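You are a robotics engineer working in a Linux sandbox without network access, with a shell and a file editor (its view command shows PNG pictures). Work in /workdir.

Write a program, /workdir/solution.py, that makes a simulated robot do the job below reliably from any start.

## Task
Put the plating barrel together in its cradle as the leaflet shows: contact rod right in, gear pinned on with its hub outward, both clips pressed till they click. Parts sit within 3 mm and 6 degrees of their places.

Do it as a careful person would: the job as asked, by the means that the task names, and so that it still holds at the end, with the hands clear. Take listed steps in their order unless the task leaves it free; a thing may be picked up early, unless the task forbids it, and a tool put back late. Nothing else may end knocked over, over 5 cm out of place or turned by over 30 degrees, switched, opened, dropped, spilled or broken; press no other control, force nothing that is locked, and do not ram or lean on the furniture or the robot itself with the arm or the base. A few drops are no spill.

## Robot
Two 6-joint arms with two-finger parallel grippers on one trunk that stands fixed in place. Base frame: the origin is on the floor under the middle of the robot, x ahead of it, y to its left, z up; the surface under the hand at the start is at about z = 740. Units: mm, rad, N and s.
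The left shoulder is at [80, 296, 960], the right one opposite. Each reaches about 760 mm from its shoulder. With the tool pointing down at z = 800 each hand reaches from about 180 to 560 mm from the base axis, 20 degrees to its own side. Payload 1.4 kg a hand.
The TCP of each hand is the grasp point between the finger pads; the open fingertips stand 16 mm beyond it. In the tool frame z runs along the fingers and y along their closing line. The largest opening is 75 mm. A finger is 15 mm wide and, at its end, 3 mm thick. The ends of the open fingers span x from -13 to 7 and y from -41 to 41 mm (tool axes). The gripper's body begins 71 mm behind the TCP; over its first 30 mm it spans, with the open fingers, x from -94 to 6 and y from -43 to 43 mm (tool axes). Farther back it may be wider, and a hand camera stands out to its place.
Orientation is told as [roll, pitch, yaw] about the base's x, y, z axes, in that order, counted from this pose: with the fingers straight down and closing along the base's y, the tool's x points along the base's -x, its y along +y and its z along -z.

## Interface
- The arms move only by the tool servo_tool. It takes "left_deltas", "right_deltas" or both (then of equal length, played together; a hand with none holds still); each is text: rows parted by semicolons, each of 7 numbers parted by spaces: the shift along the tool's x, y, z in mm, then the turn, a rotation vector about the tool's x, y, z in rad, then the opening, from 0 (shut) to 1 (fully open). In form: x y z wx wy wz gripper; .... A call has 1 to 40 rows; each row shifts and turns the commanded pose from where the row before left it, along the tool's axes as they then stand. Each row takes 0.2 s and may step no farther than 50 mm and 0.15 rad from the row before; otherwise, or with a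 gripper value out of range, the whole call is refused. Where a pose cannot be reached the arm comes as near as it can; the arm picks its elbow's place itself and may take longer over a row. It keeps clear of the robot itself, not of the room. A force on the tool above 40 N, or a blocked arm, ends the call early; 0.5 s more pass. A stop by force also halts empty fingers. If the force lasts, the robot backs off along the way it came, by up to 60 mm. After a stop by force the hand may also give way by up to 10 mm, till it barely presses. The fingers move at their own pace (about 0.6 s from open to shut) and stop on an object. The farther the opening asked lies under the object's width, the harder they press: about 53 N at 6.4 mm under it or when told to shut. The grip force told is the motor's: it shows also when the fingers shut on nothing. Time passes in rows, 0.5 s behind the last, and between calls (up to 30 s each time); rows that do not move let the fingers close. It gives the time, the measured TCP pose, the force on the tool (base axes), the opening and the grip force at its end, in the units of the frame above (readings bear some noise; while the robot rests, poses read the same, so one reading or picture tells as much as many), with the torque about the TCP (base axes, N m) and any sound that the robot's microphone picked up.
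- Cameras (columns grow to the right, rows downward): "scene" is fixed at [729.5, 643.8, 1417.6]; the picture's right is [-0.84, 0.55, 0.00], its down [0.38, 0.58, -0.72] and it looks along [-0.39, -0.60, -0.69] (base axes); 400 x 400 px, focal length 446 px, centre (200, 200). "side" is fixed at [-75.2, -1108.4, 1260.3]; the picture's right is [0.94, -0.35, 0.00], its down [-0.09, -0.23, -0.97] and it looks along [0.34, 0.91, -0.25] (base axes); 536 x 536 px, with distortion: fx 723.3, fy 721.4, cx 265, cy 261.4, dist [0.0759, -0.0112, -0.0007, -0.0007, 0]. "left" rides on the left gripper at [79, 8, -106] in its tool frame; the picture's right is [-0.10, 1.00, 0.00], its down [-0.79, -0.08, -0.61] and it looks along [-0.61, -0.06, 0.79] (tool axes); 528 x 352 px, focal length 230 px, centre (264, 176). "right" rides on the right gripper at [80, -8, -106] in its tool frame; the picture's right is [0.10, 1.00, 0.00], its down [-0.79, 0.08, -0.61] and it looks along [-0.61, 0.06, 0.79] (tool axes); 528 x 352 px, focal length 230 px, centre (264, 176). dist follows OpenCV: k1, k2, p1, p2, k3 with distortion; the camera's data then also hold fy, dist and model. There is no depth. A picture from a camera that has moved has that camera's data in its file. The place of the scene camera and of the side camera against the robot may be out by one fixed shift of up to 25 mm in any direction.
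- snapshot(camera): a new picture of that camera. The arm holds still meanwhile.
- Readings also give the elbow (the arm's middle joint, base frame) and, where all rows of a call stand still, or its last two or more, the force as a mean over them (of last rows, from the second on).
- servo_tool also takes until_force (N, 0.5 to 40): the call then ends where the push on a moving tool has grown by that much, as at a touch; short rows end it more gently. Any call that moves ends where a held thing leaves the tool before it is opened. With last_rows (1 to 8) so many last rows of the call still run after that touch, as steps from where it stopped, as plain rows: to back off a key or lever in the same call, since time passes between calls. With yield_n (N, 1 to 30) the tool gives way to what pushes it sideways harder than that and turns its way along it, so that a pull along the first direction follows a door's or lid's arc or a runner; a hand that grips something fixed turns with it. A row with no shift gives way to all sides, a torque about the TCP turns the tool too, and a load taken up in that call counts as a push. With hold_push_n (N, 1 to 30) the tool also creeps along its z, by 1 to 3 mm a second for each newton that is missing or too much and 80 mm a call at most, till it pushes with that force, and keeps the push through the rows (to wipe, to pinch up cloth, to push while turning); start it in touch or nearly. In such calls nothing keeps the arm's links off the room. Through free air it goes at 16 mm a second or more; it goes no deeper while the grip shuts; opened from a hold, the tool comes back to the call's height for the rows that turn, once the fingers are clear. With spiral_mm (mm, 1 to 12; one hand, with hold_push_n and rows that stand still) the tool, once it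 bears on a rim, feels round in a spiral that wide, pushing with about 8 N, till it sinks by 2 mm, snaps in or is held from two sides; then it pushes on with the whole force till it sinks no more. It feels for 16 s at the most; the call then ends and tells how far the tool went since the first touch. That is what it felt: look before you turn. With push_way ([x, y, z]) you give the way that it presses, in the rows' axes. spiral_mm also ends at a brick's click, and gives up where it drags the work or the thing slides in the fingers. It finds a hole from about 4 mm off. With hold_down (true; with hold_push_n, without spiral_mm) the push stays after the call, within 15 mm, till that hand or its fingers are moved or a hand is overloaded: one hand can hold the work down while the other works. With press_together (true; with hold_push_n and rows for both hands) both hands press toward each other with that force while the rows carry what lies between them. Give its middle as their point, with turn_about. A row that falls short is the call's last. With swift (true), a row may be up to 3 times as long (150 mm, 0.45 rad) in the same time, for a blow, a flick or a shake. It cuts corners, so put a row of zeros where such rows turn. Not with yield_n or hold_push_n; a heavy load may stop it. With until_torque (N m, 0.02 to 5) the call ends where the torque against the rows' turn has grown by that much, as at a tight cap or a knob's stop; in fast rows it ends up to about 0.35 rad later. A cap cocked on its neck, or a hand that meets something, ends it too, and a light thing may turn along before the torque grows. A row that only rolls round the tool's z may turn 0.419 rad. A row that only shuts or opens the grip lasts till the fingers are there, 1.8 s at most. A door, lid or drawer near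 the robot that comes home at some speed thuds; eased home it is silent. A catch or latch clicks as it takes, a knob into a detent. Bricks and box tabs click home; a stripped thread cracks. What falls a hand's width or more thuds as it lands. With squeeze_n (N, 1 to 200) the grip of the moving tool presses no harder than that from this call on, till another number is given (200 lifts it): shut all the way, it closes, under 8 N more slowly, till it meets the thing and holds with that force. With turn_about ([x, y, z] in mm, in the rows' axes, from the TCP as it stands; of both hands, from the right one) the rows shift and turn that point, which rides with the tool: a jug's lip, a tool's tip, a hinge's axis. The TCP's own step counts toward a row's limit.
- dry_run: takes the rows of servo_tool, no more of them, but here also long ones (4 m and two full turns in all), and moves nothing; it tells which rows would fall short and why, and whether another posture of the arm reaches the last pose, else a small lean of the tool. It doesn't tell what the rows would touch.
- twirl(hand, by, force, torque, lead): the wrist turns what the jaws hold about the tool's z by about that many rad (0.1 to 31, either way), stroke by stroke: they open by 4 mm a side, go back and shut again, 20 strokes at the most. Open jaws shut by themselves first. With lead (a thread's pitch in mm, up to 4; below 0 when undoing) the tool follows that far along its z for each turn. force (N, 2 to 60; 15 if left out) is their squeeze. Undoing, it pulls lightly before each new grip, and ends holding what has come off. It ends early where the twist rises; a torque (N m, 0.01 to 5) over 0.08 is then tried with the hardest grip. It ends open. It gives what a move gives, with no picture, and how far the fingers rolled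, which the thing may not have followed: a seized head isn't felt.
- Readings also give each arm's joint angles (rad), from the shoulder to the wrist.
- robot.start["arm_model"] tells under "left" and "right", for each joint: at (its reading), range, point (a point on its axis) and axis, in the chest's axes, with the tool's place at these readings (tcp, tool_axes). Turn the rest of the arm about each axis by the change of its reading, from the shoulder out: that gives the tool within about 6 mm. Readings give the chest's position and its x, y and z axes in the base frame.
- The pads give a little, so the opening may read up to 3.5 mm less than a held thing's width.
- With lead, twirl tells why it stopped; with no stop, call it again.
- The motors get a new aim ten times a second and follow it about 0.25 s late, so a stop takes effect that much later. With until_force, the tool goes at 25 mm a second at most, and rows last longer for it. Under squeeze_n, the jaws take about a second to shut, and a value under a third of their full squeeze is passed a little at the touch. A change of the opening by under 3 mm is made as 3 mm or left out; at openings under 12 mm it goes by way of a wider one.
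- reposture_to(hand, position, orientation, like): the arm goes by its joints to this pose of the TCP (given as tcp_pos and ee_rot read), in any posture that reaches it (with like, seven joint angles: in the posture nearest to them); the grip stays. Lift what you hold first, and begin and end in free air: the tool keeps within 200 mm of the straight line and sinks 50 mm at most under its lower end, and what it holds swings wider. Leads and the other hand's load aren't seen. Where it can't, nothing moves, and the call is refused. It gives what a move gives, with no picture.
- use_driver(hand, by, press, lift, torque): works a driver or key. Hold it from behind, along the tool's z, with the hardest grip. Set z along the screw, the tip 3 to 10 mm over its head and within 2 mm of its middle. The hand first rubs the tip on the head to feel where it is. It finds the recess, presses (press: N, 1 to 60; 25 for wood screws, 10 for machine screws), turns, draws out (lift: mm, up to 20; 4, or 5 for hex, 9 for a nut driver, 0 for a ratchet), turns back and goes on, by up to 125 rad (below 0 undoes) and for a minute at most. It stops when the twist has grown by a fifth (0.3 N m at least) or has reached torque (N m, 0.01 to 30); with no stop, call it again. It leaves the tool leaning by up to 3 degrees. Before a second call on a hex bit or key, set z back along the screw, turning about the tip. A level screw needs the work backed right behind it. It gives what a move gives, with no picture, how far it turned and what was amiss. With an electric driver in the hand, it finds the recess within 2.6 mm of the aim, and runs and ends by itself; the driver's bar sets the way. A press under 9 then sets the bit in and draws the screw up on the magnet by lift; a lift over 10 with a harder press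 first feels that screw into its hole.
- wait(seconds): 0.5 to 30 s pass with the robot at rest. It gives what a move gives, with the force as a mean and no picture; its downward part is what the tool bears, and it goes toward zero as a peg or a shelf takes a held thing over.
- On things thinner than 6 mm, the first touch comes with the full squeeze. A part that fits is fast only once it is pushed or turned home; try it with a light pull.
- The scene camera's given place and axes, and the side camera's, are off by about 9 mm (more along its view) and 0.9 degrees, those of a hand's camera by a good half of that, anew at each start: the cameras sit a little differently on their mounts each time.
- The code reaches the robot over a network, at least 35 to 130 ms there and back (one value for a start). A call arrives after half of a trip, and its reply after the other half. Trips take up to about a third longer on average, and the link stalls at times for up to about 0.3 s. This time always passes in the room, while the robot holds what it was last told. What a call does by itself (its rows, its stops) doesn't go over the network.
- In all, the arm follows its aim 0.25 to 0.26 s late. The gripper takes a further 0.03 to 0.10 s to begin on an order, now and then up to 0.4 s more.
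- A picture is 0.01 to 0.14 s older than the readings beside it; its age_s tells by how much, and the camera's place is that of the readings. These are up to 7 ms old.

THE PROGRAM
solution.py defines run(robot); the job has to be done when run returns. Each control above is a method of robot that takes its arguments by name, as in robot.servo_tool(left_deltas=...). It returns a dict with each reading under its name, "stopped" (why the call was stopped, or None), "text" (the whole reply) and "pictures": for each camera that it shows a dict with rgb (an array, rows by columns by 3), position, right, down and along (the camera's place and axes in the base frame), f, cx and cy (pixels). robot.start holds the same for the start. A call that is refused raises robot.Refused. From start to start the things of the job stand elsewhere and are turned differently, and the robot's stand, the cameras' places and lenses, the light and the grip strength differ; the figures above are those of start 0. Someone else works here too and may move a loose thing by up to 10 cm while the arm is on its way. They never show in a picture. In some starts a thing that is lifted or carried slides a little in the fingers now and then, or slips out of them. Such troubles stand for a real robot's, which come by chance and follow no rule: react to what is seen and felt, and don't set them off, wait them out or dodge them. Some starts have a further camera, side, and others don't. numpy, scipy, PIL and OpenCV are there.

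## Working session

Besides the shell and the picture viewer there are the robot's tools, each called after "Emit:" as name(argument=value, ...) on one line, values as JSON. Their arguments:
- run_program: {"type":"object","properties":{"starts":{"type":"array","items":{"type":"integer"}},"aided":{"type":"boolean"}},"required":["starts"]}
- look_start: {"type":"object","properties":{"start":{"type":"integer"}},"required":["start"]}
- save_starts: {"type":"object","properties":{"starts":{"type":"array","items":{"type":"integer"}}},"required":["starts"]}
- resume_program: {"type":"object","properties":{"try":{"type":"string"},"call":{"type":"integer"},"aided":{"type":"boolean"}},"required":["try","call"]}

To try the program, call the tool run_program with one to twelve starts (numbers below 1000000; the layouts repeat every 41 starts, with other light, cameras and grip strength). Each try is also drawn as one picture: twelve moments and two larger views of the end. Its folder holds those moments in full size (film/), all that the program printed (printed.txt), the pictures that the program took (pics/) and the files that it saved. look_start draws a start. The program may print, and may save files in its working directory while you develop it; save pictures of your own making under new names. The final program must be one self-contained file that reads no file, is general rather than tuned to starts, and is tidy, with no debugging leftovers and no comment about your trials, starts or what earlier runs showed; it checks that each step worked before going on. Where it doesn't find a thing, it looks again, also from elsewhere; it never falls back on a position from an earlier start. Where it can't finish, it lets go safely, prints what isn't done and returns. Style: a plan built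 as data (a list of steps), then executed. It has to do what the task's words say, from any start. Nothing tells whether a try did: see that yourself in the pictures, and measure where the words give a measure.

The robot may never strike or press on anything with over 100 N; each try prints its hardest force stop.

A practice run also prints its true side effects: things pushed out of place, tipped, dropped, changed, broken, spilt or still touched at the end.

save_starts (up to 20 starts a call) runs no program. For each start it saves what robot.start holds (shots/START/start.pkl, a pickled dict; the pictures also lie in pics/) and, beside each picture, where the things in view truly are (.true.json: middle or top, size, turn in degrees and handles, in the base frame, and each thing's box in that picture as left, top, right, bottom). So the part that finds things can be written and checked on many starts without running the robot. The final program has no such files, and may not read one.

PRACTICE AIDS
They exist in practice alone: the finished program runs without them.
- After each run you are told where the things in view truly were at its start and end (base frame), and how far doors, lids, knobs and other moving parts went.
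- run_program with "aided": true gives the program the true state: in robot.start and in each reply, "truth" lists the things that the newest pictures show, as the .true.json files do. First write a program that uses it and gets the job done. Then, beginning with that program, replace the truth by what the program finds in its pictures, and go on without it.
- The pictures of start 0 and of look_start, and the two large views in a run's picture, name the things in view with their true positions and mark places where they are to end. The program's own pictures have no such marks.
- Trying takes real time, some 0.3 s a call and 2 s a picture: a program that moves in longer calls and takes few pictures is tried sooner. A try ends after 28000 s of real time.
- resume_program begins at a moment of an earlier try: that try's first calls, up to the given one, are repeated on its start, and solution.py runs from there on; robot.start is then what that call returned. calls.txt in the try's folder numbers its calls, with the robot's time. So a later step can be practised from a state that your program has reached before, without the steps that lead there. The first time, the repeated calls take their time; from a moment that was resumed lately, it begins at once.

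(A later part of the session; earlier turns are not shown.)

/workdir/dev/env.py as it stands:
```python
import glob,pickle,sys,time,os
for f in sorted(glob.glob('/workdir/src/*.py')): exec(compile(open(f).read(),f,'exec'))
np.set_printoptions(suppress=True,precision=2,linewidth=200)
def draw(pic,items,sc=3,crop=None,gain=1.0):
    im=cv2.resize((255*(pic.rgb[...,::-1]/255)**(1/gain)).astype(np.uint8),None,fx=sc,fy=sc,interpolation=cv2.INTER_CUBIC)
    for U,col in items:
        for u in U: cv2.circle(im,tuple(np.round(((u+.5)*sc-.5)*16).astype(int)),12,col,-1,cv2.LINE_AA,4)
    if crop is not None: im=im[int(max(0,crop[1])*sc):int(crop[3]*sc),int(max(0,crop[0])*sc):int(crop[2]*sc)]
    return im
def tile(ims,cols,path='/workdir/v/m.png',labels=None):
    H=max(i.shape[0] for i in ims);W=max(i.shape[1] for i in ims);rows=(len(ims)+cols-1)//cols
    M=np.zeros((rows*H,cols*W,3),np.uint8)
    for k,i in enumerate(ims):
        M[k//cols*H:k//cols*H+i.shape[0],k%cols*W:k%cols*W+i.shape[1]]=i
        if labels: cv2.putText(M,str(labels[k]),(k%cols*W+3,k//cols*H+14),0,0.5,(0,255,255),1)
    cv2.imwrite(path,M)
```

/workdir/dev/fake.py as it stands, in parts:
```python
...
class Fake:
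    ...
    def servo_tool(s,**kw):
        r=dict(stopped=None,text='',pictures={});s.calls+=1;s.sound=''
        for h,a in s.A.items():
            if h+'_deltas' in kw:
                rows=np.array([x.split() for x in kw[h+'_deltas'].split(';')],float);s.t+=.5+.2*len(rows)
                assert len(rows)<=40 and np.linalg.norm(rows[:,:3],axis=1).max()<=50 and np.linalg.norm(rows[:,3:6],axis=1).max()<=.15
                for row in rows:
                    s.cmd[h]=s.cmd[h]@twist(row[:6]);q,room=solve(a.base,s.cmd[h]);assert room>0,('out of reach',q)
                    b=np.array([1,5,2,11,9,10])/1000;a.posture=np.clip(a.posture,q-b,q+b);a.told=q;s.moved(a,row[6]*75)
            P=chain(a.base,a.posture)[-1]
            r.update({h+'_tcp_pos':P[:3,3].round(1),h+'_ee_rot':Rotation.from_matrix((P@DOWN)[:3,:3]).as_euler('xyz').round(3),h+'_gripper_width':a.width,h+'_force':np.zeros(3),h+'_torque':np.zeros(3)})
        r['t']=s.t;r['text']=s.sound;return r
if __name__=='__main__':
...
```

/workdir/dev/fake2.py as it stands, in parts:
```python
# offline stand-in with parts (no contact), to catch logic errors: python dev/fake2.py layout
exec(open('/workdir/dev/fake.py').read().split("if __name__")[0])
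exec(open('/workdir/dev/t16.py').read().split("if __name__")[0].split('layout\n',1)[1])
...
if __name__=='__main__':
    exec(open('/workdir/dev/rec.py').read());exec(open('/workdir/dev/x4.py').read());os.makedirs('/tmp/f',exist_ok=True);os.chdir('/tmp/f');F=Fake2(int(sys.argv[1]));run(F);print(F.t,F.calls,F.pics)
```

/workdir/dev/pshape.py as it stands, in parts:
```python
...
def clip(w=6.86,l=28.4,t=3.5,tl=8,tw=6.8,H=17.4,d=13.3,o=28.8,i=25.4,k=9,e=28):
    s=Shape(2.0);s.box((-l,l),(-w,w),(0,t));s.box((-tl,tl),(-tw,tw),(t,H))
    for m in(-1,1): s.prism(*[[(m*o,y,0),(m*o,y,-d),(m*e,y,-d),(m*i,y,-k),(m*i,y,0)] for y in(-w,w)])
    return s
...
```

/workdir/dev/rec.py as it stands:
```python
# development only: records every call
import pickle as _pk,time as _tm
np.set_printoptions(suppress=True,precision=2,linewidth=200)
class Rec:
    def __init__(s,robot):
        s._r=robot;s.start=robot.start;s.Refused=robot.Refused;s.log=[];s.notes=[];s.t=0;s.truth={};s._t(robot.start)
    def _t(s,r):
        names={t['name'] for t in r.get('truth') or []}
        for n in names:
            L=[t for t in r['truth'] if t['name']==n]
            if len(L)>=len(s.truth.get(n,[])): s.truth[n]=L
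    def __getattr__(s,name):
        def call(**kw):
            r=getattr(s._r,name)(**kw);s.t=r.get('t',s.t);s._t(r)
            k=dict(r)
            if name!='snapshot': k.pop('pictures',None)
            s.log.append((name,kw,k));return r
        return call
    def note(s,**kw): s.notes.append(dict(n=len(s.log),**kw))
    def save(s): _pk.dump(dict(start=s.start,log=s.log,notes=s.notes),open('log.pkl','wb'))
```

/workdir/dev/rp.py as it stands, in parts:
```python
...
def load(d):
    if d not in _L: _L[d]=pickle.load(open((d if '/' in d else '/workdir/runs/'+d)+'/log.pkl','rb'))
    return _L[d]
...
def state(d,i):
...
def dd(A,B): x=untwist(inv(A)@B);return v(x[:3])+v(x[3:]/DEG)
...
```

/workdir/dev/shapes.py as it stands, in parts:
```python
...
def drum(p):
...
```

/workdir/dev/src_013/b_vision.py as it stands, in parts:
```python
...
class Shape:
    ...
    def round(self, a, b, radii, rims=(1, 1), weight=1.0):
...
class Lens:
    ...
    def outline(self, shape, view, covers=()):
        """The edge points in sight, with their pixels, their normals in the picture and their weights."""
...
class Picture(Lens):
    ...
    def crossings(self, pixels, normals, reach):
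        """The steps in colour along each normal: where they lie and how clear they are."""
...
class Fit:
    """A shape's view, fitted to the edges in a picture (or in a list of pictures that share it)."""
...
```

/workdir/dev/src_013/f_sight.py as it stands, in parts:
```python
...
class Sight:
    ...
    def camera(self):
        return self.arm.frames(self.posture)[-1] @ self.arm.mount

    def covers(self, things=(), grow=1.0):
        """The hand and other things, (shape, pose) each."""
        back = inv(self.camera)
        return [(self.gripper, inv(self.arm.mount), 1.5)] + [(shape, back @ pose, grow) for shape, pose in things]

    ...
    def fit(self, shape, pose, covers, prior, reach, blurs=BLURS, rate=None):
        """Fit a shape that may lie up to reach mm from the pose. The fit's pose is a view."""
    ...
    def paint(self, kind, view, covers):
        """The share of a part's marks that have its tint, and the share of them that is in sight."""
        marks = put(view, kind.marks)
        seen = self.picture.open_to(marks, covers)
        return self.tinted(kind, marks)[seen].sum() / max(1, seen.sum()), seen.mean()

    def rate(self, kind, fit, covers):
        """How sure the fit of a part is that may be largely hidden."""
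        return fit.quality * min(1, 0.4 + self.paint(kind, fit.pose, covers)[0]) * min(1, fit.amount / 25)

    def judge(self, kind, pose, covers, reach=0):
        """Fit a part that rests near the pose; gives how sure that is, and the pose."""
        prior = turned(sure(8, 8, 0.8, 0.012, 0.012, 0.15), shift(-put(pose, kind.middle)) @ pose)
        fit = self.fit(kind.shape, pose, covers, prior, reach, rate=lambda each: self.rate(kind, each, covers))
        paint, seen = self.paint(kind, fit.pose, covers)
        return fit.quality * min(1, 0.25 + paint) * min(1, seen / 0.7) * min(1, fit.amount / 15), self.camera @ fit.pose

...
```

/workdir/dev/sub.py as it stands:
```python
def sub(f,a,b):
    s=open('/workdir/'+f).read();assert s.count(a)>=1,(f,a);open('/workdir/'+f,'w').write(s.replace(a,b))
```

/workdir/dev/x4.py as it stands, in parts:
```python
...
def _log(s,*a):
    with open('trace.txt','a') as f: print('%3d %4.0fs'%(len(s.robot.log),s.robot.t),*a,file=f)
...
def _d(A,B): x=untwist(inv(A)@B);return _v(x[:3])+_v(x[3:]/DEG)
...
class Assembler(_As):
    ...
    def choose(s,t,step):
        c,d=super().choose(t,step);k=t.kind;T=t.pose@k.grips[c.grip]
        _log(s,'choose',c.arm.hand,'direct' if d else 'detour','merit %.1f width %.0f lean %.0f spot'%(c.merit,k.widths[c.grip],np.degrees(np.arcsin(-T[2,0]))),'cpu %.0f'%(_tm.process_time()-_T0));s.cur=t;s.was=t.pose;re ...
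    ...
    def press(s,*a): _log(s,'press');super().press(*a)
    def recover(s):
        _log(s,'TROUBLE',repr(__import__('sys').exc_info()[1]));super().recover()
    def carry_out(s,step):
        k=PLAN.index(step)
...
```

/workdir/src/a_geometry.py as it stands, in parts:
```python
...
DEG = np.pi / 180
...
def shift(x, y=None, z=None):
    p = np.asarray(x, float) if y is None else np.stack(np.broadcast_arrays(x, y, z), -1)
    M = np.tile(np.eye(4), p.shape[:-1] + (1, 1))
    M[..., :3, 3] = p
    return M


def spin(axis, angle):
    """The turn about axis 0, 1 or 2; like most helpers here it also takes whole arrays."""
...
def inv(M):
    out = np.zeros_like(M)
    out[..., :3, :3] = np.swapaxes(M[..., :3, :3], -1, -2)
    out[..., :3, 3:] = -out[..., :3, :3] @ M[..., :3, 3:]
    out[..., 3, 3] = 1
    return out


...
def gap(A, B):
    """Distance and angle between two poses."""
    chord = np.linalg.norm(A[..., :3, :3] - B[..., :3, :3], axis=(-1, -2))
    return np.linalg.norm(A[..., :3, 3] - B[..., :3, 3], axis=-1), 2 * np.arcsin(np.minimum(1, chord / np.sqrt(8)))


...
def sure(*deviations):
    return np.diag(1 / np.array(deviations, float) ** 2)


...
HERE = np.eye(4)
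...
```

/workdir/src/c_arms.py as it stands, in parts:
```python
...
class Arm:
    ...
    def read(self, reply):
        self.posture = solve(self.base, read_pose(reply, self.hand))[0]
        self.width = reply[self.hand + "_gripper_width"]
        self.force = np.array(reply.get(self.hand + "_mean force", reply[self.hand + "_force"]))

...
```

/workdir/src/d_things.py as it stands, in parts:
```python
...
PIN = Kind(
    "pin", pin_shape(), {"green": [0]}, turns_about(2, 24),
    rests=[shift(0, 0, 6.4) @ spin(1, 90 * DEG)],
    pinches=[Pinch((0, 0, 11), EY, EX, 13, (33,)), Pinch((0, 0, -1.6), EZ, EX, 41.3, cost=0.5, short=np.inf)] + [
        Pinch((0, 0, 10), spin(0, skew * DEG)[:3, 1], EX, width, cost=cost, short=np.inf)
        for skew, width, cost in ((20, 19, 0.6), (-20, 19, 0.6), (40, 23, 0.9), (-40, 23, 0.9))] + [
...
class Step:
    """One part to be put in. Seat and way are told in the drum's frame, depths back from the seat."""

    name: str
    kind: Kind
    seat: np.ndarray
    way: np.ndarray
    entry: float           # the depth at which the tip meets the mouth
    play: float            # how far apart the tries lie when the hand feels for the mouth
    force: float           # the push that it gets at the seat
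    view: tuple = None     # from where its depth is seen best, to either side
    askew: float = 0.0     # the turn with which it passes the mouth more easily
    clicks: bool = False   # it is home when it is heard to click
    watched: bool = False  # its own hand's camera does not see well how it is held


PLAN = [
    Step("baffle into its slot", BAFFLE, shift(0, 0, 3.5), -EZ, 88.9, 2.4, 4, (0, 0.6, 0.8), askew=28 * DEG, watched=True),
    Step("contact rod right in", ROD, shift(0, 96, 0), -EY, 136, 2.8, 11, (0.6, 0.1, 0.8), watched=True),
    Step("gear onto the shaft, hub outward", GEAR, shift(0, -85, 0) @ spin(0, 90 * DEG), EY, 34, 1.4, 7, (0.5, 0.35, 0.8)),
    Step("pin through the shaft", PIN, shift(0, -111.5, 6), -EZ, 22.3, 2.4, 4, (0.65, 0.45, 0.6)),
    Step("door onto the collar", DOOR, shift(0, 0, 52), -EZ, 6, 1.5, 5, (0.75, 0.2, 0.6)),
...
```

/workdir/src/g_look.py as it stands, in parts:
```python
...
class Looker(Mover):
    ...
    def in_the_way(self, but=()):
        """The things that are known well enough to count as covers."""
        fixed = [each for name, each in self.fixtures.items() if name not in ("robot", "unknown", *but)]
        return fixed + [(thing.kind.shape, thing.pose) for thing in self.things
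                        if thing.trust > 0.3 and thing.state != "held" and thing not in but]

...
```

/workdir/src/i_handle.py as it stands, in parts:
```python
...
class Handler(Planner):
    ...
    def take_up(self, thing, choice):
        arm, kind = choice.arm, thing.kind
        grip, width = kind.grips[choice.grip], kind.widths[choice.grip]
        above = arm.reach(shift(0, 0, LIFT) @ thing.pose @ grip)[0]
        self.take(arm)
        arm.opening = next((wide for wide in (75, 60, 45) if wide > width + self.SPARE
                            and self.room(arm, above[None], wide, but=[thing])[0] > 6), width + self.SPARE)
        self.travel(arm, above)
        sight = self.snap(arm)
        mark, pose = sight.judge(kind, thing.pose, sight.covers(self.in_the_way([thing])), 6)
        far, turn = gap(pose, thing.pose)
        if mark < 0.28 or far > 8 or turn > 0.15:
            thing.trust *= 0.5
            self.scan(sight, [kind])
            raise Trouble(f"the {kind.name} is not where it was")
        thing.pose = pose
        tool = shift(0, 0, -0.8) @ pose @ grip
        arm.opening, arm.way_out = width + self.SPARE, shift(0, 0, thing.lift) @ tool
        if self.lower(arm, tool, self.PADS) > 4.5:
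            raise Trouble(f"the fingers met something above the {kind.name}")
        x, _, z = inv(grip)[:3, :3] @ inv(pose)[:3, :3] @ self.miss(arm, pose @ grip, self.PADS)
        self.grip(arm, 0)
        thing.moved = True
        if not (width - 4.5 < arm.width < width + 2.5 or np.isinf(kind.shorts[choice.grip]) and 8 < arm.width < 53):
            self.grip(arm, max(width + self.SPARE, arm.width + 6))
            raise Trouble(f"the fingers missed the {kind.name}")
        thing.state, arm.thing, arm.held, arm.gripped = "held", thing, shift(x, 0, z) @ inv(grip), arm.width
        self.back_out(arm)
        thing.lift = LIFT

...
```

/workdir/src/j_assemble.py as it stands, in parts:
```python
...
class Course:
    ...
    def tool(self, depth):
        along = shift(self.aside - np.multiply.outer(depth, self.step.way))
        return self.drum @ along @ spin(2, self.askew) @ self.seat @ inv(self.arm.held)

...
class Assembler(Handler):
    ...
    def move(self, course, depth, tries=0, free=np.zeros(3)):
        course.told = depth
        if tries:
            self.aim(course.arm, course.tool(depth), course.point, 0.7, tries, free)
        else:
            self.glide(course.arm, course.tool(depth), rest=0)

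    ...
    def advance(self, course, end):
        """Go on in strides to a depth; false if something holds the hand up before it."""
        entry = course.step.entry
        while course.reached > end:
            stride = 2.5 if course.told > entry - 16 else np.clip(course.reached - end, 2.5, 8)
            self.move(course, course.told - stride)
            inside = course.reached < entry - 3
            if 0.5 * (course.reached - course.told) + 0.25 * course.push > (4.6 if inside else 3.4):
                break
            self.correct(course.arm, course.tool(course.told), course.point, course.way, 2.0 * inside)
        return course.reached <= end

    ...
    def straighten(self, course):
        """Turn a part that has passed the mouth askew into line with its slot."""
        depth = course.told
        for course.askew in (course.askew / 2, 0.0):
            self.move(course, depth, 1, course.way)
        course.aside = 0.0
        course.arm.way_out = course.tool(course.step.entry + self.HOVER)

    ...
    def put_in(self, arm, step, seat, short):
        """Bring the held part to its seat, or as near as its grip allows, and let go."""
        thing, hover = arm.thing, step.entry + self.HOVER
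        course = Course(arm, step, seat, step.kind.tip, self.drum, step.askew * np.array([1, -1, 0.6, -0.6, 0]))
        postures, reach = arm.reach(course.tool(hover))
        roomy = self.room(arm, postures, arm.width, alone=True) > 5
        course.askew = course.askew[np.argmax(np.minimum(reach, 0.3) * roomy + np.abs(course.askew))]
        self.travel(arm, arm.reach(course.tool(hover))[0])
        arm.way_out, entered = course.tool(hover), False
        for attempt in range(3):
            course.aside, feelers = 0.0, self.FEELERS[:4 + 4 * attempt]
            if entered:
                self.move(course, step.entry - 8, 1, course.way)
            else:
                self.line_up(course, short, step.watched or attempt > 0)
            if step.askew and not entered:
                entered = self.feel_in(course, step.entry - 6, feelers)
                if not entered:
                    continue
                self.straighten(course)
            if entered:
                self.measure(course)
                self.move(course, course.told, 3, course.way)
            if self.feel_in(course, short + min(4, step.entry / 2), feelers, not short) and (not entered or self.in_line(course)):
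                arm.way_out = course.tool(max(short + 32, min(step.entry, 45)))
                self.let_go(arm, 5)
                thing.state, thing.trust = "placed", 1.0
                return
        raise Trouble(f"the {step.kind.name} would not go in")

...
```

```bash
cd /workdir; export OMP_NUM_THREADS=1; python - <<'E'
exec(open('dev/sub.py').read())
sub('dev/fake.py',"        r['t']=s.t;r['text']=s.sound;return r","        r['t']=s.t;r['text']=s.sound;r['heard']='snap' if any(a.width>10 and a.width<18 and a.tool()[2,3]<872 and a.tool()[2,3]>840 for a in s.A.values()) else None;return r\n    def wait(s,seconds): return s.servo_tool()")
sub('dev/x4.py',"    def recover(s):\n","    def recover(s):\n        if 'where it was' in repr(__import__('sys').exc_info()[1]): _log(s,[('%.2f/%.0f'%(f.quality,f.amount),_d(s.was,s.last.camera@f.pose)) for f in s.last.fits[:5]])\n")
E
rm /tmp/f/trace.txt; timeout 550 python dev/fake2.py 8 2>&1 | tail -20; cut -c1-230 /tmp/f/trace.txt | sed -n '9,70p'
```

```text
baffle into its slot: the baffle is not in its place
contact rod right in: the contact rod is not in its place
contact rod right in: the contact rod is not where it was
contact rod right in: the contact rod was not found
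contact rod right in: the contact rod was not found
contact rod right in: the contact rod was not found
contact rod right in: the contact rod was not found
contact rod right in: the contact rod was not found
contact rod right in: the contact rod was not found
gave up on the contact rod
Not done: contact rod right in; gear onto the shaft, hub outward; pin through the shaft; door onto the collar; clip at the gear's end; clip at the rod's end
t 925 cpu 313
925.099999999998 346 153
 53  137s STEP 0 baffle into its slot
 55  140s locate baffle 0.75 [-122 129 -23] [-0.3  0.6  0.2]
 55  140s choose left direct merit 2.4 width 4 lean 18 spot cpu 44
 57  143s  pregrasp q 0.54 [-7.4 1.9 0.1][0.3 -0.0 -1.0] [-7.7  2.5  0.3]
 64  150s  lower 0.0 miss [0.1 0.2 -0.0] F [0 0 0]
 65  150s  grip 0 -> 0.0
 69  158s   move 102:101.6[-0.9 1.3]F0 x2 aside [0.0 0.0 0.0] trim [0.9 -2.1 1.4]
 70  158s  drum 0.70/222  mouth [0.7 1.3 -0.4] [0.3 0.3 0.0]
 72  163s  drum 0.68/124  mouth [-0.0 0.8 0.2] [0.4 -0.0 0.1]
 74  164s  drum 0.69/174  mouth [0.4 0.7 0.3] [0.3 -0.2 0.1]
 75  170s  watch 0.08/82[-0.4 -0.8 0.4] 0.12/92[-0.5 -0.7 0.4] tip [-0.0 0.0 0.0] turn [0.0 -0.0 -0.0]
 78  172s   move 94:94.3[-0.0 0.0]F0 x3 aside [0.0 0.0 0.0] trim [1.4 -1.7 -2.0]
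 83  177s  advance True 91:91.5[-0.1 -0.0]F0 89:88.9[-0.0 0.0]F0 86:86.2[-0.1 0.0]F0 84:83.5[-0.0 0.0]F0 81:81.0[-0.1 0.1]F0
 85  180s   move 81:80.3[2.3 -2.6]F0 x2 aside [0.0 0.0 0.0] trim [-0.1 0.8 -1.9]
 87  183s   move 81:81.2[0.5 -0.5]F0 x2 aside [0.0 0.0 0.0] trim [-1.1 1.8 -1.9]
 88  183s  drum 0.67/278  mouth [0.5 0.6 -0.4] [0.0 0.3 0.1]
 89  184s   move 81:81.0[0.4 0.3]F0 x1 aside [0.0 0.0 0.0] trim [-1.1 1.8 -1.9]
102  196s  advance True 79:78.2[-2.1 2.0]F0 76:76.9[-3.4 2.9]F0 74:74.4[-2.0 1.6]F0 71:71.9[-1.8 1.4]F0 63:63.9[-1.5 1.2]F0 55:55.9[-1.5 1.2]F0 47:47.9[-1.4 1.1]F0 39:39.9[-1.4 1.1]F0 31:31.9[-1.4 1.1]F0 23:23.9[-1.3 1.0]F0 15:15.
108  202s  push True 0:0.5[-1.3 1.0]F0 -3:-3.0[-1.2 1.0]F0 -7:-6.5[-1.2 1.0]F0 -10:-10.0[-1.2 0.9]F0 -14:-13.5[-1.2 0.9]F0 -17:-17.0[-1.2 0.9]F0
109  202s  drum 0.57/279  mouth [0.6 0.5 -0.6] [0.1 0.3 0.0]
109  202s  in line True [-0.4 0.6 27.0]
111  203s  grip 7 -> 7.0
114  209s  drum 0.66/260  mouth [0.1 1.2 -0.8] [0.0 0.3 -0.3]
114  209s inspect False q 0.05 [-0.1 -0.0 63.1] [-0.2 0.6 0.4] [([-120.0, 130.0, -23.0], -90.0, 90)]
116  212s  drum 0.65/198  mouth [1.1 1.6 -0.3] [0.6 -0.1 0.1]
116  212s inspect False q 0.28 [-0.0 0.1 9.2] [-0.3 0.5 -0.2] [([-120.0, 130.0, -23.0], -90.0, 90)]
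118  214s  drum 0.59/203  mouth [1.4 1.7 -0.4] [0.5 -0.2 0.1]
118  214s inspect False q 0.11 [0.7 0.0 21.9] [-0.7 -0.6 -0.2] [([-120.0, 130.0, -23.0], -90.0, 90)]
120  216s  drum 0.57/224  mouth [0.8 1.4 -1.0] [0.5 0.3 -0.2]
120  216s inspect False q 0.24 [-1.0 0.1 51.7] [0.0 0.4 -0.2] [([-120.0, 130.0, -23.0], -90.0, 90)]
122  218s  drum 0.56/182  mouth [1.4 1.6 -0.8] [0.5 0.0 -0.0]
122  218s inspect False q 0.23 [-1.0 0.0 54.9] [-0.2 -0.7 0.4] [([-120.0, 130.0, -23.0], -90.0, 90)]
124  220s  drum 0.61/226  mouth [1.0 1.4 -1.4] [0.5 -0.0 -0.2]
124  220s inspect False q 0.24 [-0.9 0.0 50.8] [-0.2 0.3 0.0] [([-120.0, 130.0, -23.0], -90.0, 90)]
124  220s TROUBLE Trouble('the baffle is not in its place')
129  225s locate baffle 0.56 [-120 132 -23] [ 1.7  3.3 -0. ]
129  225s choose left direct merit 2.5 width 4 lean 18 spot cpu 60
131  232s  pregrasp q 0.46 [-0.5 -1.3 -0.0][-0.1 0.1 0.6] [ 1.1  2.  -0. ]
138  238s  lower 0.1 miss [-0.0 0.0 -0.1] F [0 0 0]
139  239s  grip 0 -> 2.5
143  247s   move 102:101.7[-0.9 1.3]F0 x2 aside [0.0 0.0 0.0] trim [0.9 -2.1 1.4]
144  247s  drum 0.70/222  mouth [0.6 1.3 -0.4] [0.3 0.3 0.1]
146  254s  drum 0.74/178  mouth [-0.3 0.3 -1.8] [-0.0 0.4 0.4]
149  265s  drum 0.56/223  mouth [2.5 -0.6 0.6] [-0.3 -0.7 -0.4]
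150  272s  watch 0.75/107[-0.3 -0.9 0.4] 0.79/94[-1.0 0.1 0.3] tip [-1.3 1.2 -0.2] turn [0.4 0.9 -0.3]
152  274s   move 94:93.6[-0.5 -0.3]F0 x2 aside [0.0 0.0 0.0] trim [1.5 -2.0 1.9]
157  279s  advance True 91:91.1[-0.5 -0.3]F0 89:88.6[-0.4 -0.5]F0 86:86.1[-0.2 -0.2]F0 84:83.6[-0.1 0.1]F0 81:81.1[-0.0 0.0]F0
159  282s   move 81:83.5[1.9 -1.8]F0 x2 aside [0.0 0.0 0.0] trim [-0.8 1.3 2.0]
161  285s   move 81:85.4[0.5 -0.3]F0 x2 aside [0.0 0.0 0.0] trim [-1.5 1.8 2.0]
162  285s  drum 0.66/272  mouth [0.6 0.7 -0.4] [0.0 0.3 0.1]
163  286s   move 81:85.3[0.5 0.3]F0 x1 aside [0.0 0.0 0.0] trim [-1.5 1.8 2.0]
176  298s  advance True 79:82.5[-2.0 2.0]F0 76:80.9[-3.5 3.0]F0 74:78.3[-2.0 2.0]F0 71:75.8[-1.6 1.4]F0 63:67.8[-1.5 1.3]F0 55:59.8[-1.5 1.2]F0 47:51.8[-1.4 1.2]F0 39:43.8[-1.4 1.1]F0 31:35.8[-1.4 1.2]F0 23:27.8[-1.2 1.2]F0 15:19.
181  302s  push True -4:0.5[-1.1 1.0]F0 -7:-3.0[-1.1 1.0]F0 -11:-6.5[-1.1 1.0]F0 -14:-10.0[-1.1 1.0]F0 -18:-13.6[-1.0 1.0]F0
182  302s  drum 0.57/282  mouth [0.6 0.6 -0.5] [0.0 0.3 0.0]
182  302s  in line True [-0.5 0.5 30.5]
184  304s  grip 10 -> 9.5
188  319s  drum 0.70/225  mouth [-0.8 -0.5 -0.8] [-0.0 0.5 0.2]
188  319s inspect True q 0.47 [-0.6 0.2 4.2] [-1.7 0.0 0.3] [([-120.0, 130.0, -23.0], -90.0, 90)]
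188  319s press
191  331s  drum 0.69/298  mouth [0.5 0.4 -0.6] [-0.1 0.3 0.0]
195  336s   move 10:9.9[-0.4 0.1]F0 x4 aside [0.0 0.0 0.0] trim [3.3 -0.1 -1.9]
197  337s  advance True 3:4.1[0.6 -0.6]F0 1:1.6[0.7 -0.5]F0
```

```bash
cd /workdir; export OMP_NUM_THREADS=1; python - <<'E'
exec(open('dev/sub.py').read())
sub('src/i_handle.py','if not (width - 4.5 < arm.width','if not (max(width - 4.5, 1.5) < arm.width')
sub('src/f_sight.py','''        fit = self.fit(kind.shape, pose, covers, prior, reach, rate=lambda each: self.rate(kind, each, covers))
''','''        fit = self.fit(kind.shape, pose, covers, prior, reach, rate=lambda each: self.rate(kind, each, covers)
                       * (1 - 0.2 * np.tanh(gap(self.camera @ each.pose, pose)[0] / 8)))
''')
sub('src/d_things.py','''    askew: float = 0.0     # the turn with which it passes the mouth more easily
''','''    askew: float = 0.0     # the turn with which it passes the mouth more easily
    slot: float = 0.0      # then the depth at which its slot begins
''')
sub('src/d_things.py','(0, 0.6, 0.8), askew=28 * DEG, watched=True)','(0, 0.6, 0.8), 28 * DEG, 75, watched=True)')
sub('src/j_assemble.py','''        entry = course.step.entry
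        while course.reached > end:
            stride = 2.5 if course.told > entry - 16 else np.clip(course.reached - end, 2.5, 8)
            self.move(course, course.told - stride)
            inside = course.reached < entry - 3
''','''        mouth = course.step.slot if course.step.askew and not course.askew else course.step.entry
        while course.reached > end:
            stride = 2.5 if course.reached > mouth - 5 else np.clip(course.reached - end, 2.5, 8)
            self.move(course, course.told - stride)
            inside = course.reached < mouth - 3
''')
sub('src/j_assemble.py','''        depth = course.told
        for course.askew in (course.askew / 2, 0.0):
            self.move(course, depth, 1, course.way)
''','''        for course.askew in (course.askew / 2, 0.0):
            self.move(course, course.step.slot + 7, 1)
''')
sub('src/j_assemble.py','self.move(course, step.entry - 8, 1, course.way)','self.move(course, step.slot + 7, 1)')
sub('src/j_assemble.py','self.move(course, course.told, 3, course.way)','self.move(course, step.slot + 5, 3)')
E
dev/mk.sh dev/x4.py
```

```text
(no output)
```

Emit:
run_program(starts=[8,35,2,9,14,26], aided=true)

```text
start 8: the program ran to its end; ended at 927 s after 550 calls; force stops 0; side effects: none; picture: runs/014_start8/film.png
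truly, at the start (base frame, mm): baffle plate middle [325.0, 180.0, 785.0], turned -90.0 degrees; contact rod middle [545.0, 223.0, 755.0], turned 90.0 degrees; drive gear middle [333.0, -32.0, 749.0], turned -11.0 degrees; lock pin middle [520.0, -61.0, 746.0], turned -168.0 degrees; barrel door middle [441.0, 247.0, 753.0], turned -52.0 degrees; door clip middle [291.0, -123.0, 755.0], turned 12.0 degrees; door clip middle [426.0, -236.0, 755.0], turned -84.0 degrees; barrel drum middle [445.0, 37.0, 814.0], turned -90.0 degrees
truly, at the end (base frame, mm): baffle plate middle [446.0, 50.0, 812.0], turned -64.0 degrees; contact rod middle [446.0, 95.0, 808.0], turned -8.0 degrees; drive gear middle [444.0, -45.0, 808.0], turned 179.0 degrees; lock pin middle [444.0, -61.0, 835.0], turned 37.0 degrees; barrel door middle [446.0, 51.0, 867.0], turned -90.0 degrees; door clip middle [446.0, 96.0, 867.0], turned 91.0 degrees; door clip middle [445.0, 6.0, 867.0], turned 89.0 degrees
The barrel is put together.
t 927 cpu 84

start 35: the program ran to its end; ended at 1557 s after 1006 calls; force stops 0; side effects: none; picture: runs/014_start35/film.png
truly, at the start (base frame, mm): baffle plate middle [325.0, 130.0, 785.0], turned -90.0 degrees; contact rod middle [545.0, 174.0, 755.0], turned 90.0 degrees; drive gear middle [307.0, -205.0, 749.0], turned 152.0 degrees; lock pin middle [543.0, -46.0, 746.0], turned 122.0 degrees; barrel door middle [293.0, 27.0, 753.0], turned -85.0 degrees; door clip middle [405.0, -195.0, 755.0], turned -139.0 degrees; door clip middle [486.0, -255.0, 755.0], turned -94.0 degrees; barrel drum middle [445.0, -13.0, 814.0], turned -90.0 degrees
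truly, at the end (base frame, mm): baffle plate middle [445.0, 0.0, 812.0], turned -101.0 degrees; contact rod middle [445.0, 45.0, 808.0], turned -173.0 degrees; drive gear middle [444.0, -95.0, 808.0], turned 0.0 degrees; lock pin middle [444.0, -111.0, 813.0], turned 167.0 degrees; barrel door middle [445.0, 1.0, 867.0], turned -90.0 degrees; door clip middle [446.0, 46.0, 867.0], turned -91.0 degrees; door clip middle [445.0, -44.0, 867.0], turned -91.0 degrees
contact rod right in: the contact rod was not found
clip at the gear's end: the clip would not go in
The barrel is put together.
t 1557 cpu 170

start 2: the program did not end by itself; ended at 593 s after 255 calls; force stops 0; side effects: none; picture: runs/014_start2/film.png
truly, at the start (base frame, mm): baffle plate middle [325.0, 130.0, 785.0], turned -90.0 degrees; contact rod middle [545.0, 174.0, 755.0], turned 90.0 degrees; drive gear middle [295.0, -168.0, 749.0], turned 33.0 degrees; lock pin middle [381.0, -192.0, 746.0], turned 85.0 degrees; barrel door middle [294.0, -33.0, 753.0], turned 99.0 degrees; door clip middle [447.0, -178.0, 755.0], turned -149.0 degrees; door clip middle [450.0, -304.0, 755.0], turned -67.0 degrees; barrel drum middle [445.0, -13.0, 814.0], turned -90.0 degrees
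truly, at the end (base frame, mm): baffle plate middle [445.0, 0.0, 812.0], turned -90.0 degrees; contact rod middle [445.0, 44.0, 808.0], turned -174.0 degrees; drive gear middle [447.0, -94.0, 808.0], turned -179.0 degrees; lock pin middle [381.0, -192.0, 746.0], turned 85.0 degrees; barrel door middle [294.0, -33.0, 753.0], turned 99.0 degrees; door clip middle [447.0, -178.0, 755.0], turned -149.0 degrees; door clip middle [450.0, -304.0, 755.0], turned -67.0 degrees; barrel drum middle [445.0, -13.0, 814.0], turned -89.0 degrees; barrel leaflet middle [696.0, 67.0, 873.0], turned -89.0 degrees
baffle into its slot: the fingers met something above the baffle

start 9: the program ran to its end; ended at 668 s after 285 calls; force stops 0; side effects: none; picture: runs/014_start9/film.png
truly, at the start (base frame, mm): baffle plate middle [425.0, 130.0, 785.0], turned -90.0 degrees; contact rod middle [645.0, 174.0, 755.0], turned 90.0 degrees; drive gear middle [527.0, -185.0, 749.0], turned -105.0 degrees; lock pin middle [671.0, -115.0, 746.0], turned -11.0 degrees; barrel door middle [415.0, -75.0, 753.0], turned 148.0 degrees; door clip middle [616.0, -182.0, 755.0], turned 16.0 degrees; door clip middle [504.0, -295.0, 755.0], turned 174.0 degrees; barrel drum middle [545.0, -13.0, 814.0], turned -90.0 degrees
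truly, at the end (base frame, mm): baffle plate middle [545.0, 1.0, 812.0], turned -98.0 degrees; contact rod middle [544.0, 45.0, 808.0], turned -8.0 degrees; drive gear middle [545.0, -93.0, 808.0], turned 179.0 degrees; lock pin middle [709.0, -29.0, 746.0], turned -13.0 degrees; barrel door middle [415.0, -75.0, 753.0], turned 148.0 degrees; door clip middle [616.0, -182.0, 755.0], turned 16.0 degrees; door clip middle [504.0, -295.0, 755.0], turned 174.0 degrees
pin through the shaft: the pin was not found
pin through the shaft: the pin was not found
pin through the shaft: the pin was not found
pin through the shaft: the pin was not found
pin through the shaft: the pin was not found
pin through the shaft: the pin was not found
pin through the shaft: the pin was not found
pin through the shaft: the pin was not found
gave up on the pin
Not done: pin through the shaft; door onto the collar; clip at the gear's end; clip at the rod's end
t 668 cpu 78

start 14: the program did not end by itself; ended at 384 s after 148 calls; force stops 0; side effects: none; picture: runs/014_start14/film.png
truly, at the start (base frame, mm): baffle plate middle [375.0, 80.0, 785.0], turned -90.0 degrees; contact rod middle [595.0, 124.0, 755.0], turned 90.0 degrees; drive gear middle [445.0, -182.0, 749.0], turned 95.0 degrees; lock pin middle [598.0, -129.0, 746.0], turned 179.0 degrees; barrel door middle [506.0, 151.0, 753.0], turned 75.0 degrees; door clip middle [388.0, -262.0, 755.0], turned -70.0 degrees; door clip middle [457.0, -319.0, 755.0], turned -56.0 degrees; barrel drum middle [495.0, -63.0, 814.0], turned -90.0 degrees
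truly, at the end (base frame, mm): baffle plate middle [495.0, -50.0, 812.0], turned 100.0 degrees; contact rod middle [595.0, 124.0, 755.0], turned 90.0 degrees; drive gear middle [445.0, -182.0, 749.0], turned 95.0 degrees; lock pin middle [598.0, -129.0, 746.0], turned 179.0 degrees; barrel door middle [506.0, 151.0, 753.0], turned 75.0 degrees; door clip middle [388.0, -262.0, 755.0], turned -70.0 degrees; door clip middle [457.0, -319.0, 755.0], turned -56.0 degrees; barrel drum middle [495.0, -63.0, 814.0], turned -90.0 degrees; barrel leaflet middle [756.0, -125.0, 873.0], turned -87.0 degrees
contact rod right in: the contact rod was not found

start 26: the program ran to its end; ended at 850 s after 476 calls; force stops 0; side effects: none; picture: runs/014_start26/film.png
truly, at the start (base frame, mm): baffle plate middle [375.0, 180.0, 785.0], turned -90.0 degrees; contact rod middle [595.0, 224.0, 755.0], turned 90.0 degrees; drive gear middle [391.0, -86.0, 749.0], turned -134.0 degrees; lock pin middle [586.0, -62.0, 746.0], turned 135.0 degrees; barrel door middle [421.0, 259.0, 753.0], turned 179.0 degrees; door clip middle [526.0, -167.0, 755.0], turned -36.0 degrees; door clip middle [422.0, -248.0, 755.0], turned -177.0 degrees
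truly, at the end (base frame, mm): baffle plate middle [495.0, 49.0, 812.0], turned -95.0 degrees; contact rod middle [496.0, 93.0, 808.0], turned -6.0 degrees; drive gear middle [495.0, -46.0, 808.0], turned -41.0 degrees; lock pin middle [495.0, -62.0, 813.0], turned -166.0 degrees; barrel door middle [495.0, 49.0, 867.0], turned 90.0 degrees; door clip middle [496.0, 94.0, 867.0], turned -90.0 degrees; door clip middle [495.0, 4.0, 867.0], turned -91.0 degrees
contact rod right in: the contact rod is not where it was
door onto the collar: the left arm cannot reach there
The barrel is put together.
t 850 cpu 94
```

```bash
cd /workdir; for s in 2 14; do echo == $s; cat runs/014_start$s/printed.txt | tail -n 20; ls runs/014_start$s; tail -n 12 runs/014_start$s/trace.txt | cut -c1-260; done
```

```text
== 2
baffle into its slot: the fingers met something above the baffle
calls.txt
film
film.png
pics
printed.txt
solution.py
state0.pkl
state1.pkl
state2.pkl
state3.pkl
trace.txt
237  566s  grip 32 -> 31.3
240  571s  drum 0.51/126  mouth [-1.0 -0.6 1.8] [-0.6 0.9 -0.1]
240  571s inspect True q 0.46 [0.3 -16.2 -0.2] [0.2 0.3 0.7] [([2.0, -109.0, 0.0], -179.0, 90)]
240  571s press
242  574s  drum 0.72/33  mouth [0.0 0.0 0.0] [0.0 0.0 0.0]
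244  577s   move 22:22.0[0.4 -0.5]F1 x2 aside [0.0 0.0 0.0] trim [-0.5 -0.9 1.0]
247  580s  advance True 14:14.4[-1.1 0.4]F1 6:5.8[-1.2 1.9]F2 3:2.7[-1.2 2.1]F2
250  583s  push True -0:-1.3[-1.2 1.6]F0 -4:-3.0[-1.5 1.5]F5 -7:-4.4[-1.6 1.6]F10
253  588s  drum 0.54/112  mouth [0.6 0.4 0.7] [-0.5 0.1 0.7]
253  588s inspect True q 0.51 [0.1 -0.4 -0.0] [0.5 0.3 0.1] [([2.0, -94.0, 0.0], -179.0, 90)]
253  588s STEP 3 pin through the shaft
255  592s locate pin 0.50 [-68 -191 -61] [-8.2  2.6  0.6]
== 14
contact rod right in: the contact rod was not found
calls.txt
film
film.png
pics
printed.txt
solution.py
state0.pkl
state1.pkl
trace.txt
 85  238s   move 82:82.7[1.1 0.7]F-2 x2 aside [0.0 0.0 0.0] trim [-0.5 -2.4 -0.5]
 86  238s  drum 0.65/261  mouth [0.5 0.9 -0.2] [0.1 -0.2 -0.0]
 90  243s   move 80:80.9[1.0 1.6]F-1 x4 aside [0.0 0.0 0.0] trim [0.2 -0.2 0.5]
104  258s  advance True 78:79.2[-0.2 1.0]F2 75:75.5[0.1 -0.7]F1 72:74.2[0.4 -1.0]F0 70:72.7[-0.1 -0.4]F2 68:69.9[-0.3 0.0]F2 60:61.6[-0.7 -0.2]F2 52:53.8[-0.4 -0.8]F2 44:46.1[-0.3 -0.9]F2 .. 20:21.5[-0.4 -0.9]F2 12:13.3[-0.8 -0.4]F1 4:4.8[-0.9 -0.6]F2 1:3.0[-0
106  260s  push True -2:-0.6[-0.3 -1.1]F3 -6:-1.2[-0.7 -0.6]F10
107  260s  drum 0.55/299  mouth [-0.2 0.5 -1.1] [-0.1 0.0 -0.0]
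107  260s  in line True [0.2 0.4 43.7]
109  263s  grip 10 -> 10.0
112  271s  drum 0.66/193  mouth [2.8 0.2 0.8] [-0.1 0.0 -0.2]
112  271s inspect True q 0.39 [0.1 -0.2 0.2] [-0.2 -0.1 -0.1] [([0.0, 0.0, 4.0], 100.0, 90)]
112  271s STEP 1 contact rod right in
135  346s TROUBLE Trouble('the contact rod was not found')
```

```bash
cd /workdir; echo == 8;  awk '/STEP 3/,/STEP 4/' runs/014_start8/trace.txt | cut -c1-300
```

```text
== 8
335  568s STEP 3 pin through the shaft
337  571s locate pin 0.45 [74 -111 -62] [-2. -1.  0.]
337  571s choose right detour merit 1.2 width 13 lean 42 spot cpu 63
340  593s  pregrasp q 0.59 [0.2 -1.2 -0.0][-1.1 0.1 -0.0] [-0.8 -0.7 -0.2]
347  601s  lower 2.0 miss [-0.6 -0.6 -2.0] F [-0 -0 2]
348  602s  grip 0 -> 11.2
351  608s  held 0.58 tip [-0.2 0.7 0.1] turn [0.5 -0.6 0.7] w 11.2
358  616s  lower 0.7 miss [0.3 0.3 -0.7] F [-1 -0 2]
360  618s  grip 22 -> 22.1
363  624s locate pin 0.52 [-77 -173 -61] [-9.1 21.1  0.8]
363  624s choose right direct merit 1.7 width 13 lean 30 spot cpu 69
365  632s  pregrasp q 0.66 [0.0 2.5 2.0][0.6 -0.1 0.0] [-6.2 19.9  0.7]
372  641s  lower 1.5 miss [-0.9 -0.2 -1.5] F [-1 0 2]
373  642s  grip 0 -> 11.2
378  658s   move 35:35.2[-0.3 -0.8]F2 x2 aside [0.0 0.0 0.0] trim [0.5 0.7 -0.1]
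379  658s  held 0.67 tip [0.2 0.2 0.3] turn [-0.1 0.8 -0.1] w 11.2
379  658s  drum 0.64/218  mouth [-0.3 0.4 -0.5] [0.0 0.3 -0.0]
382  661s   move 29:29.0[1.1 -0.5]F1 x3 aside [0.0 0.0 0.0] trim [1.3 0.9 -0.1]
383  661s  drum 0.62/213  mouth [-0.5 0.4 -0.4] [-0.0 0.3 0.1]
388  667s   move 27:26.4[-0.2 -0.4]F-0 x5 aside [0.0 0.0 0.0] trim [-0.2 1.7 -0.9]
395  674s  advance True 25:25.8[-0.9 0.5]F0 22:23.6[-0.1 0.3]F1 20:20.6[-0.2 0.5]F2 17:19.1[0.0 -0.4]F2 15:16.4[0.2 -0.8]F2 7:9.5[-0.1 0.1]F1 1:3.1[-0.4 -0.3]F2
397  676s  push True -2:2.0[0.5 0.7]F3 -6:1.7[0.4 1.5]F5
399  679s  grip 18 -> 18.2
402  687s  drum 0.66/204  mouth [0.2 1.3 -1.5] [0.0 0.1 0.3]
402  687s inspect True q 0.30 [-0.3 0.4 2.0] [-0.6 -1.1 0.0] [([0.0, -108.0, 27.0], 36.0, 180)]
402  687s STEP 4 door onto the collar
```

```bash
cd /workdir; export OMP_NUM_THREADS=1; free -m; cat /sys/fs/cgroup/memory.max 2>/dev/null; dmesg 2>/dev/null | tail -3; python dev/ov.py 014_start8 336 339 350 362 364 378 382 401 w110 c4
```

```text
               total        used        free      shared  buff/cache   available
Mem:            3984         321        3551          13         333        3662
Swap:              0           0           0
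```

View /workdir/v/m.png

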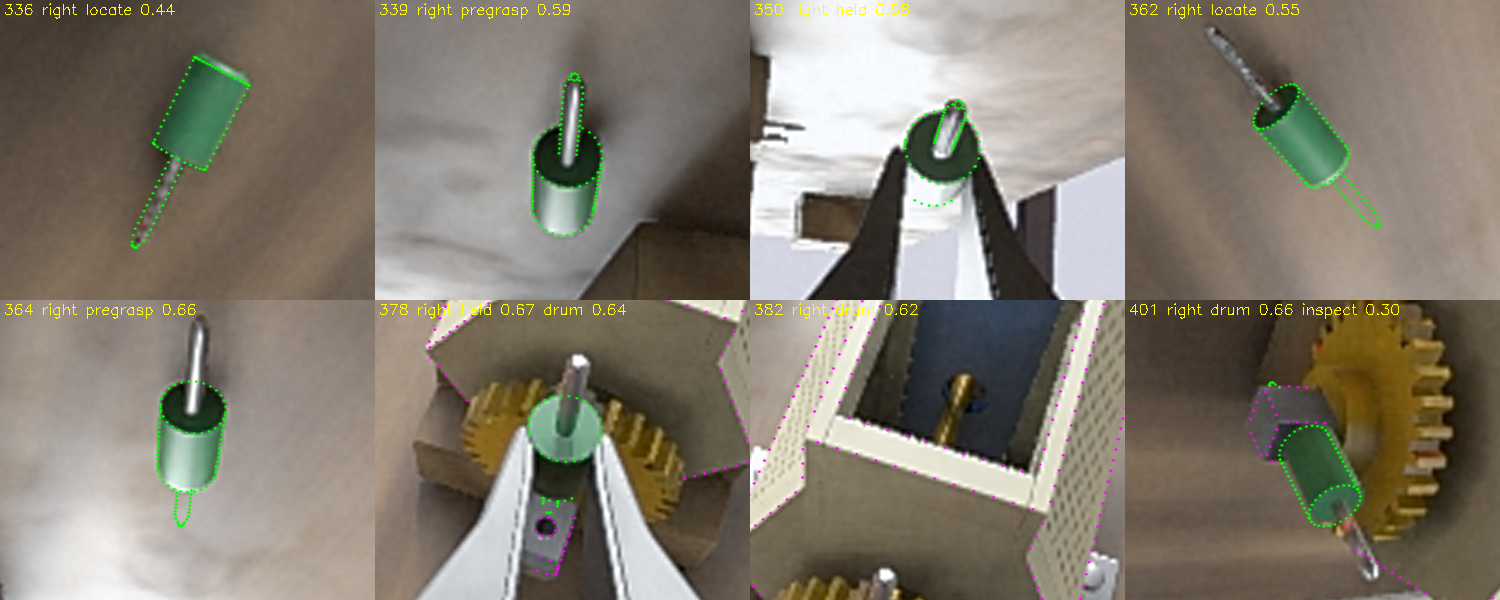

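```bash
cd /workdir; export OMP_NUM_THREADS=1; cat > /tmp/a.py <<'E'
exec(open('/workdir/dev/rp.py').read())
import resource
def mem(t): print(t,resource.getrusage(resource.RUSAGE_SELF).ru_maxrss//1024,'MB')
mem('import')
A,g=state('014_start8',362);mem('load')
L=load('014_start8');n=[n for n in L['notes'] if n.get('tag')=='locate' and n['pic']==362][0]
pose=g.camera@n['view'];t=[t for t in A.things if t.kind is PIN][0];cov=g.covers(A.in_the_way([t]))
print('before',dd(t.pose,pose),t.trust)
for tw in [HERE,*PIN.twins]:
    m,p=g.judge(PIN,pose@tw,cov);f=Fit(PIN.shape,g.picture,cov,inv(g.camera)@p,inv(g.camera)@p,sure(*[1]*3,*[.01]*3),(.5,));print('%.2f'%m,dd(pose@tw,p),f.quality,f.amount,g.paint(PIN,f.pose,cov))
    pts,px,nr,w=g.picture.outline(PIN.shape,f.pose,cov);pl,cl=g.picture.crossings(px,nr,2.5);mt=(cl/(1+(pl/.5)**2)**2).max(1);sh=pts[:,2]<-1
    print(' shank',w[sh].sum(),mt[sh]@w[sh]/w[sh].sum(),'head',w[~sh].sum(),mt[~sh]@w[~sh]/w[~sh].sum()); print((cl.max(1))[sh].round(1),pl[np.arange(len(pl)),cl.argmax(1)][sh].round(1))
mem('judge');t0=time.time()
c=A.choose(t,PLAN[3]);mem('choose');print(time.time()-t0,len(PIN.grips))
t.pose=shift(0,0,0)@A.drum@shift(75,-111,-68)@spin(2,1.8)@PIN.rests[0];t0=time.time();c=A.choose(t,PLAN[3]);mem('choose');print(c[1],time.time()-t0)
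E
python /tmp/a.py
```

```text
import 807 MB
load 807 MB
before [-0.1 2.9 20.6][179.5 0.0 0.1] 0.4
0.54 [-0.1 -0.0 0.0][0.0 0.0 0.0] 0.5482335739196706 45.375463053212265 (np.float64(0.9666666666666667), np.float64(1.0))
 shank 9.043876085923758 0.029043200206256323 head 36.35487704816036 0.6747817082573588
[0.1 0.  0.  0.  0.1 0.8 0.2 0.1 0.  0.  0.1 0.1 0.2 0.2 0.1 0.1 0.6 0.2 0.1 0.1 0.1 0.1 0.1 0.2 0.2 0.1 0.  0.1 0.1 0.1 0.1] [ 2.3 -0.4 -0.7 -0.3 -1.   2.1  1.5  0.6  0.1 -0.9 -1.9 -1.8 -2.  -1.9 -1.5 -0.7  0.2  0.6 -1.7 -0.8 -0.4  1.9  2.   1.8  1.9  2.2 -0.9 -0.   0.5 -2.7  2.6]
0.51 [-0.1 0.1 -0.0][0.5 -0.1 -0.0] 0.5174510421756755 50.31954170677667 (np.float64(1.0), np.float64(1.0))
 shank 14.289981315496245 0.1461967152752859 head 36.05052240756002 0.6653667639007196
[0.4 0.9 0.9 0.6 0.3 0.9 0.9 0.9 1.  1.  1.  0.9 0.9 1.  1.  0.9 0.9 0.9 1.  0.9 1.  1.  1.  0.9 0.9 1.  0.9 0.9 0.8 0.7 0.9 0.8 0.9 0.9 0.9 0.8] [-0.1  1.4  1.7  1.4 -1.9 -2.4 -2.2 -2.  -1.7 -1.7 -1.7 -2.  -2.  -1.8 -1.7 -1.3 -1.4 -1.2 -1.5 -2.1  2.6  2.6  2.7  2.4  2.5  2.7  0.9  1.   0.2  0.1  0.6  0.3 -1.4 -1.2  2.1  2.3]
judge 807 MB
choose 807 MB
4.318974733352661 2976
choose 807 MB
False 8.837814569473267
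```

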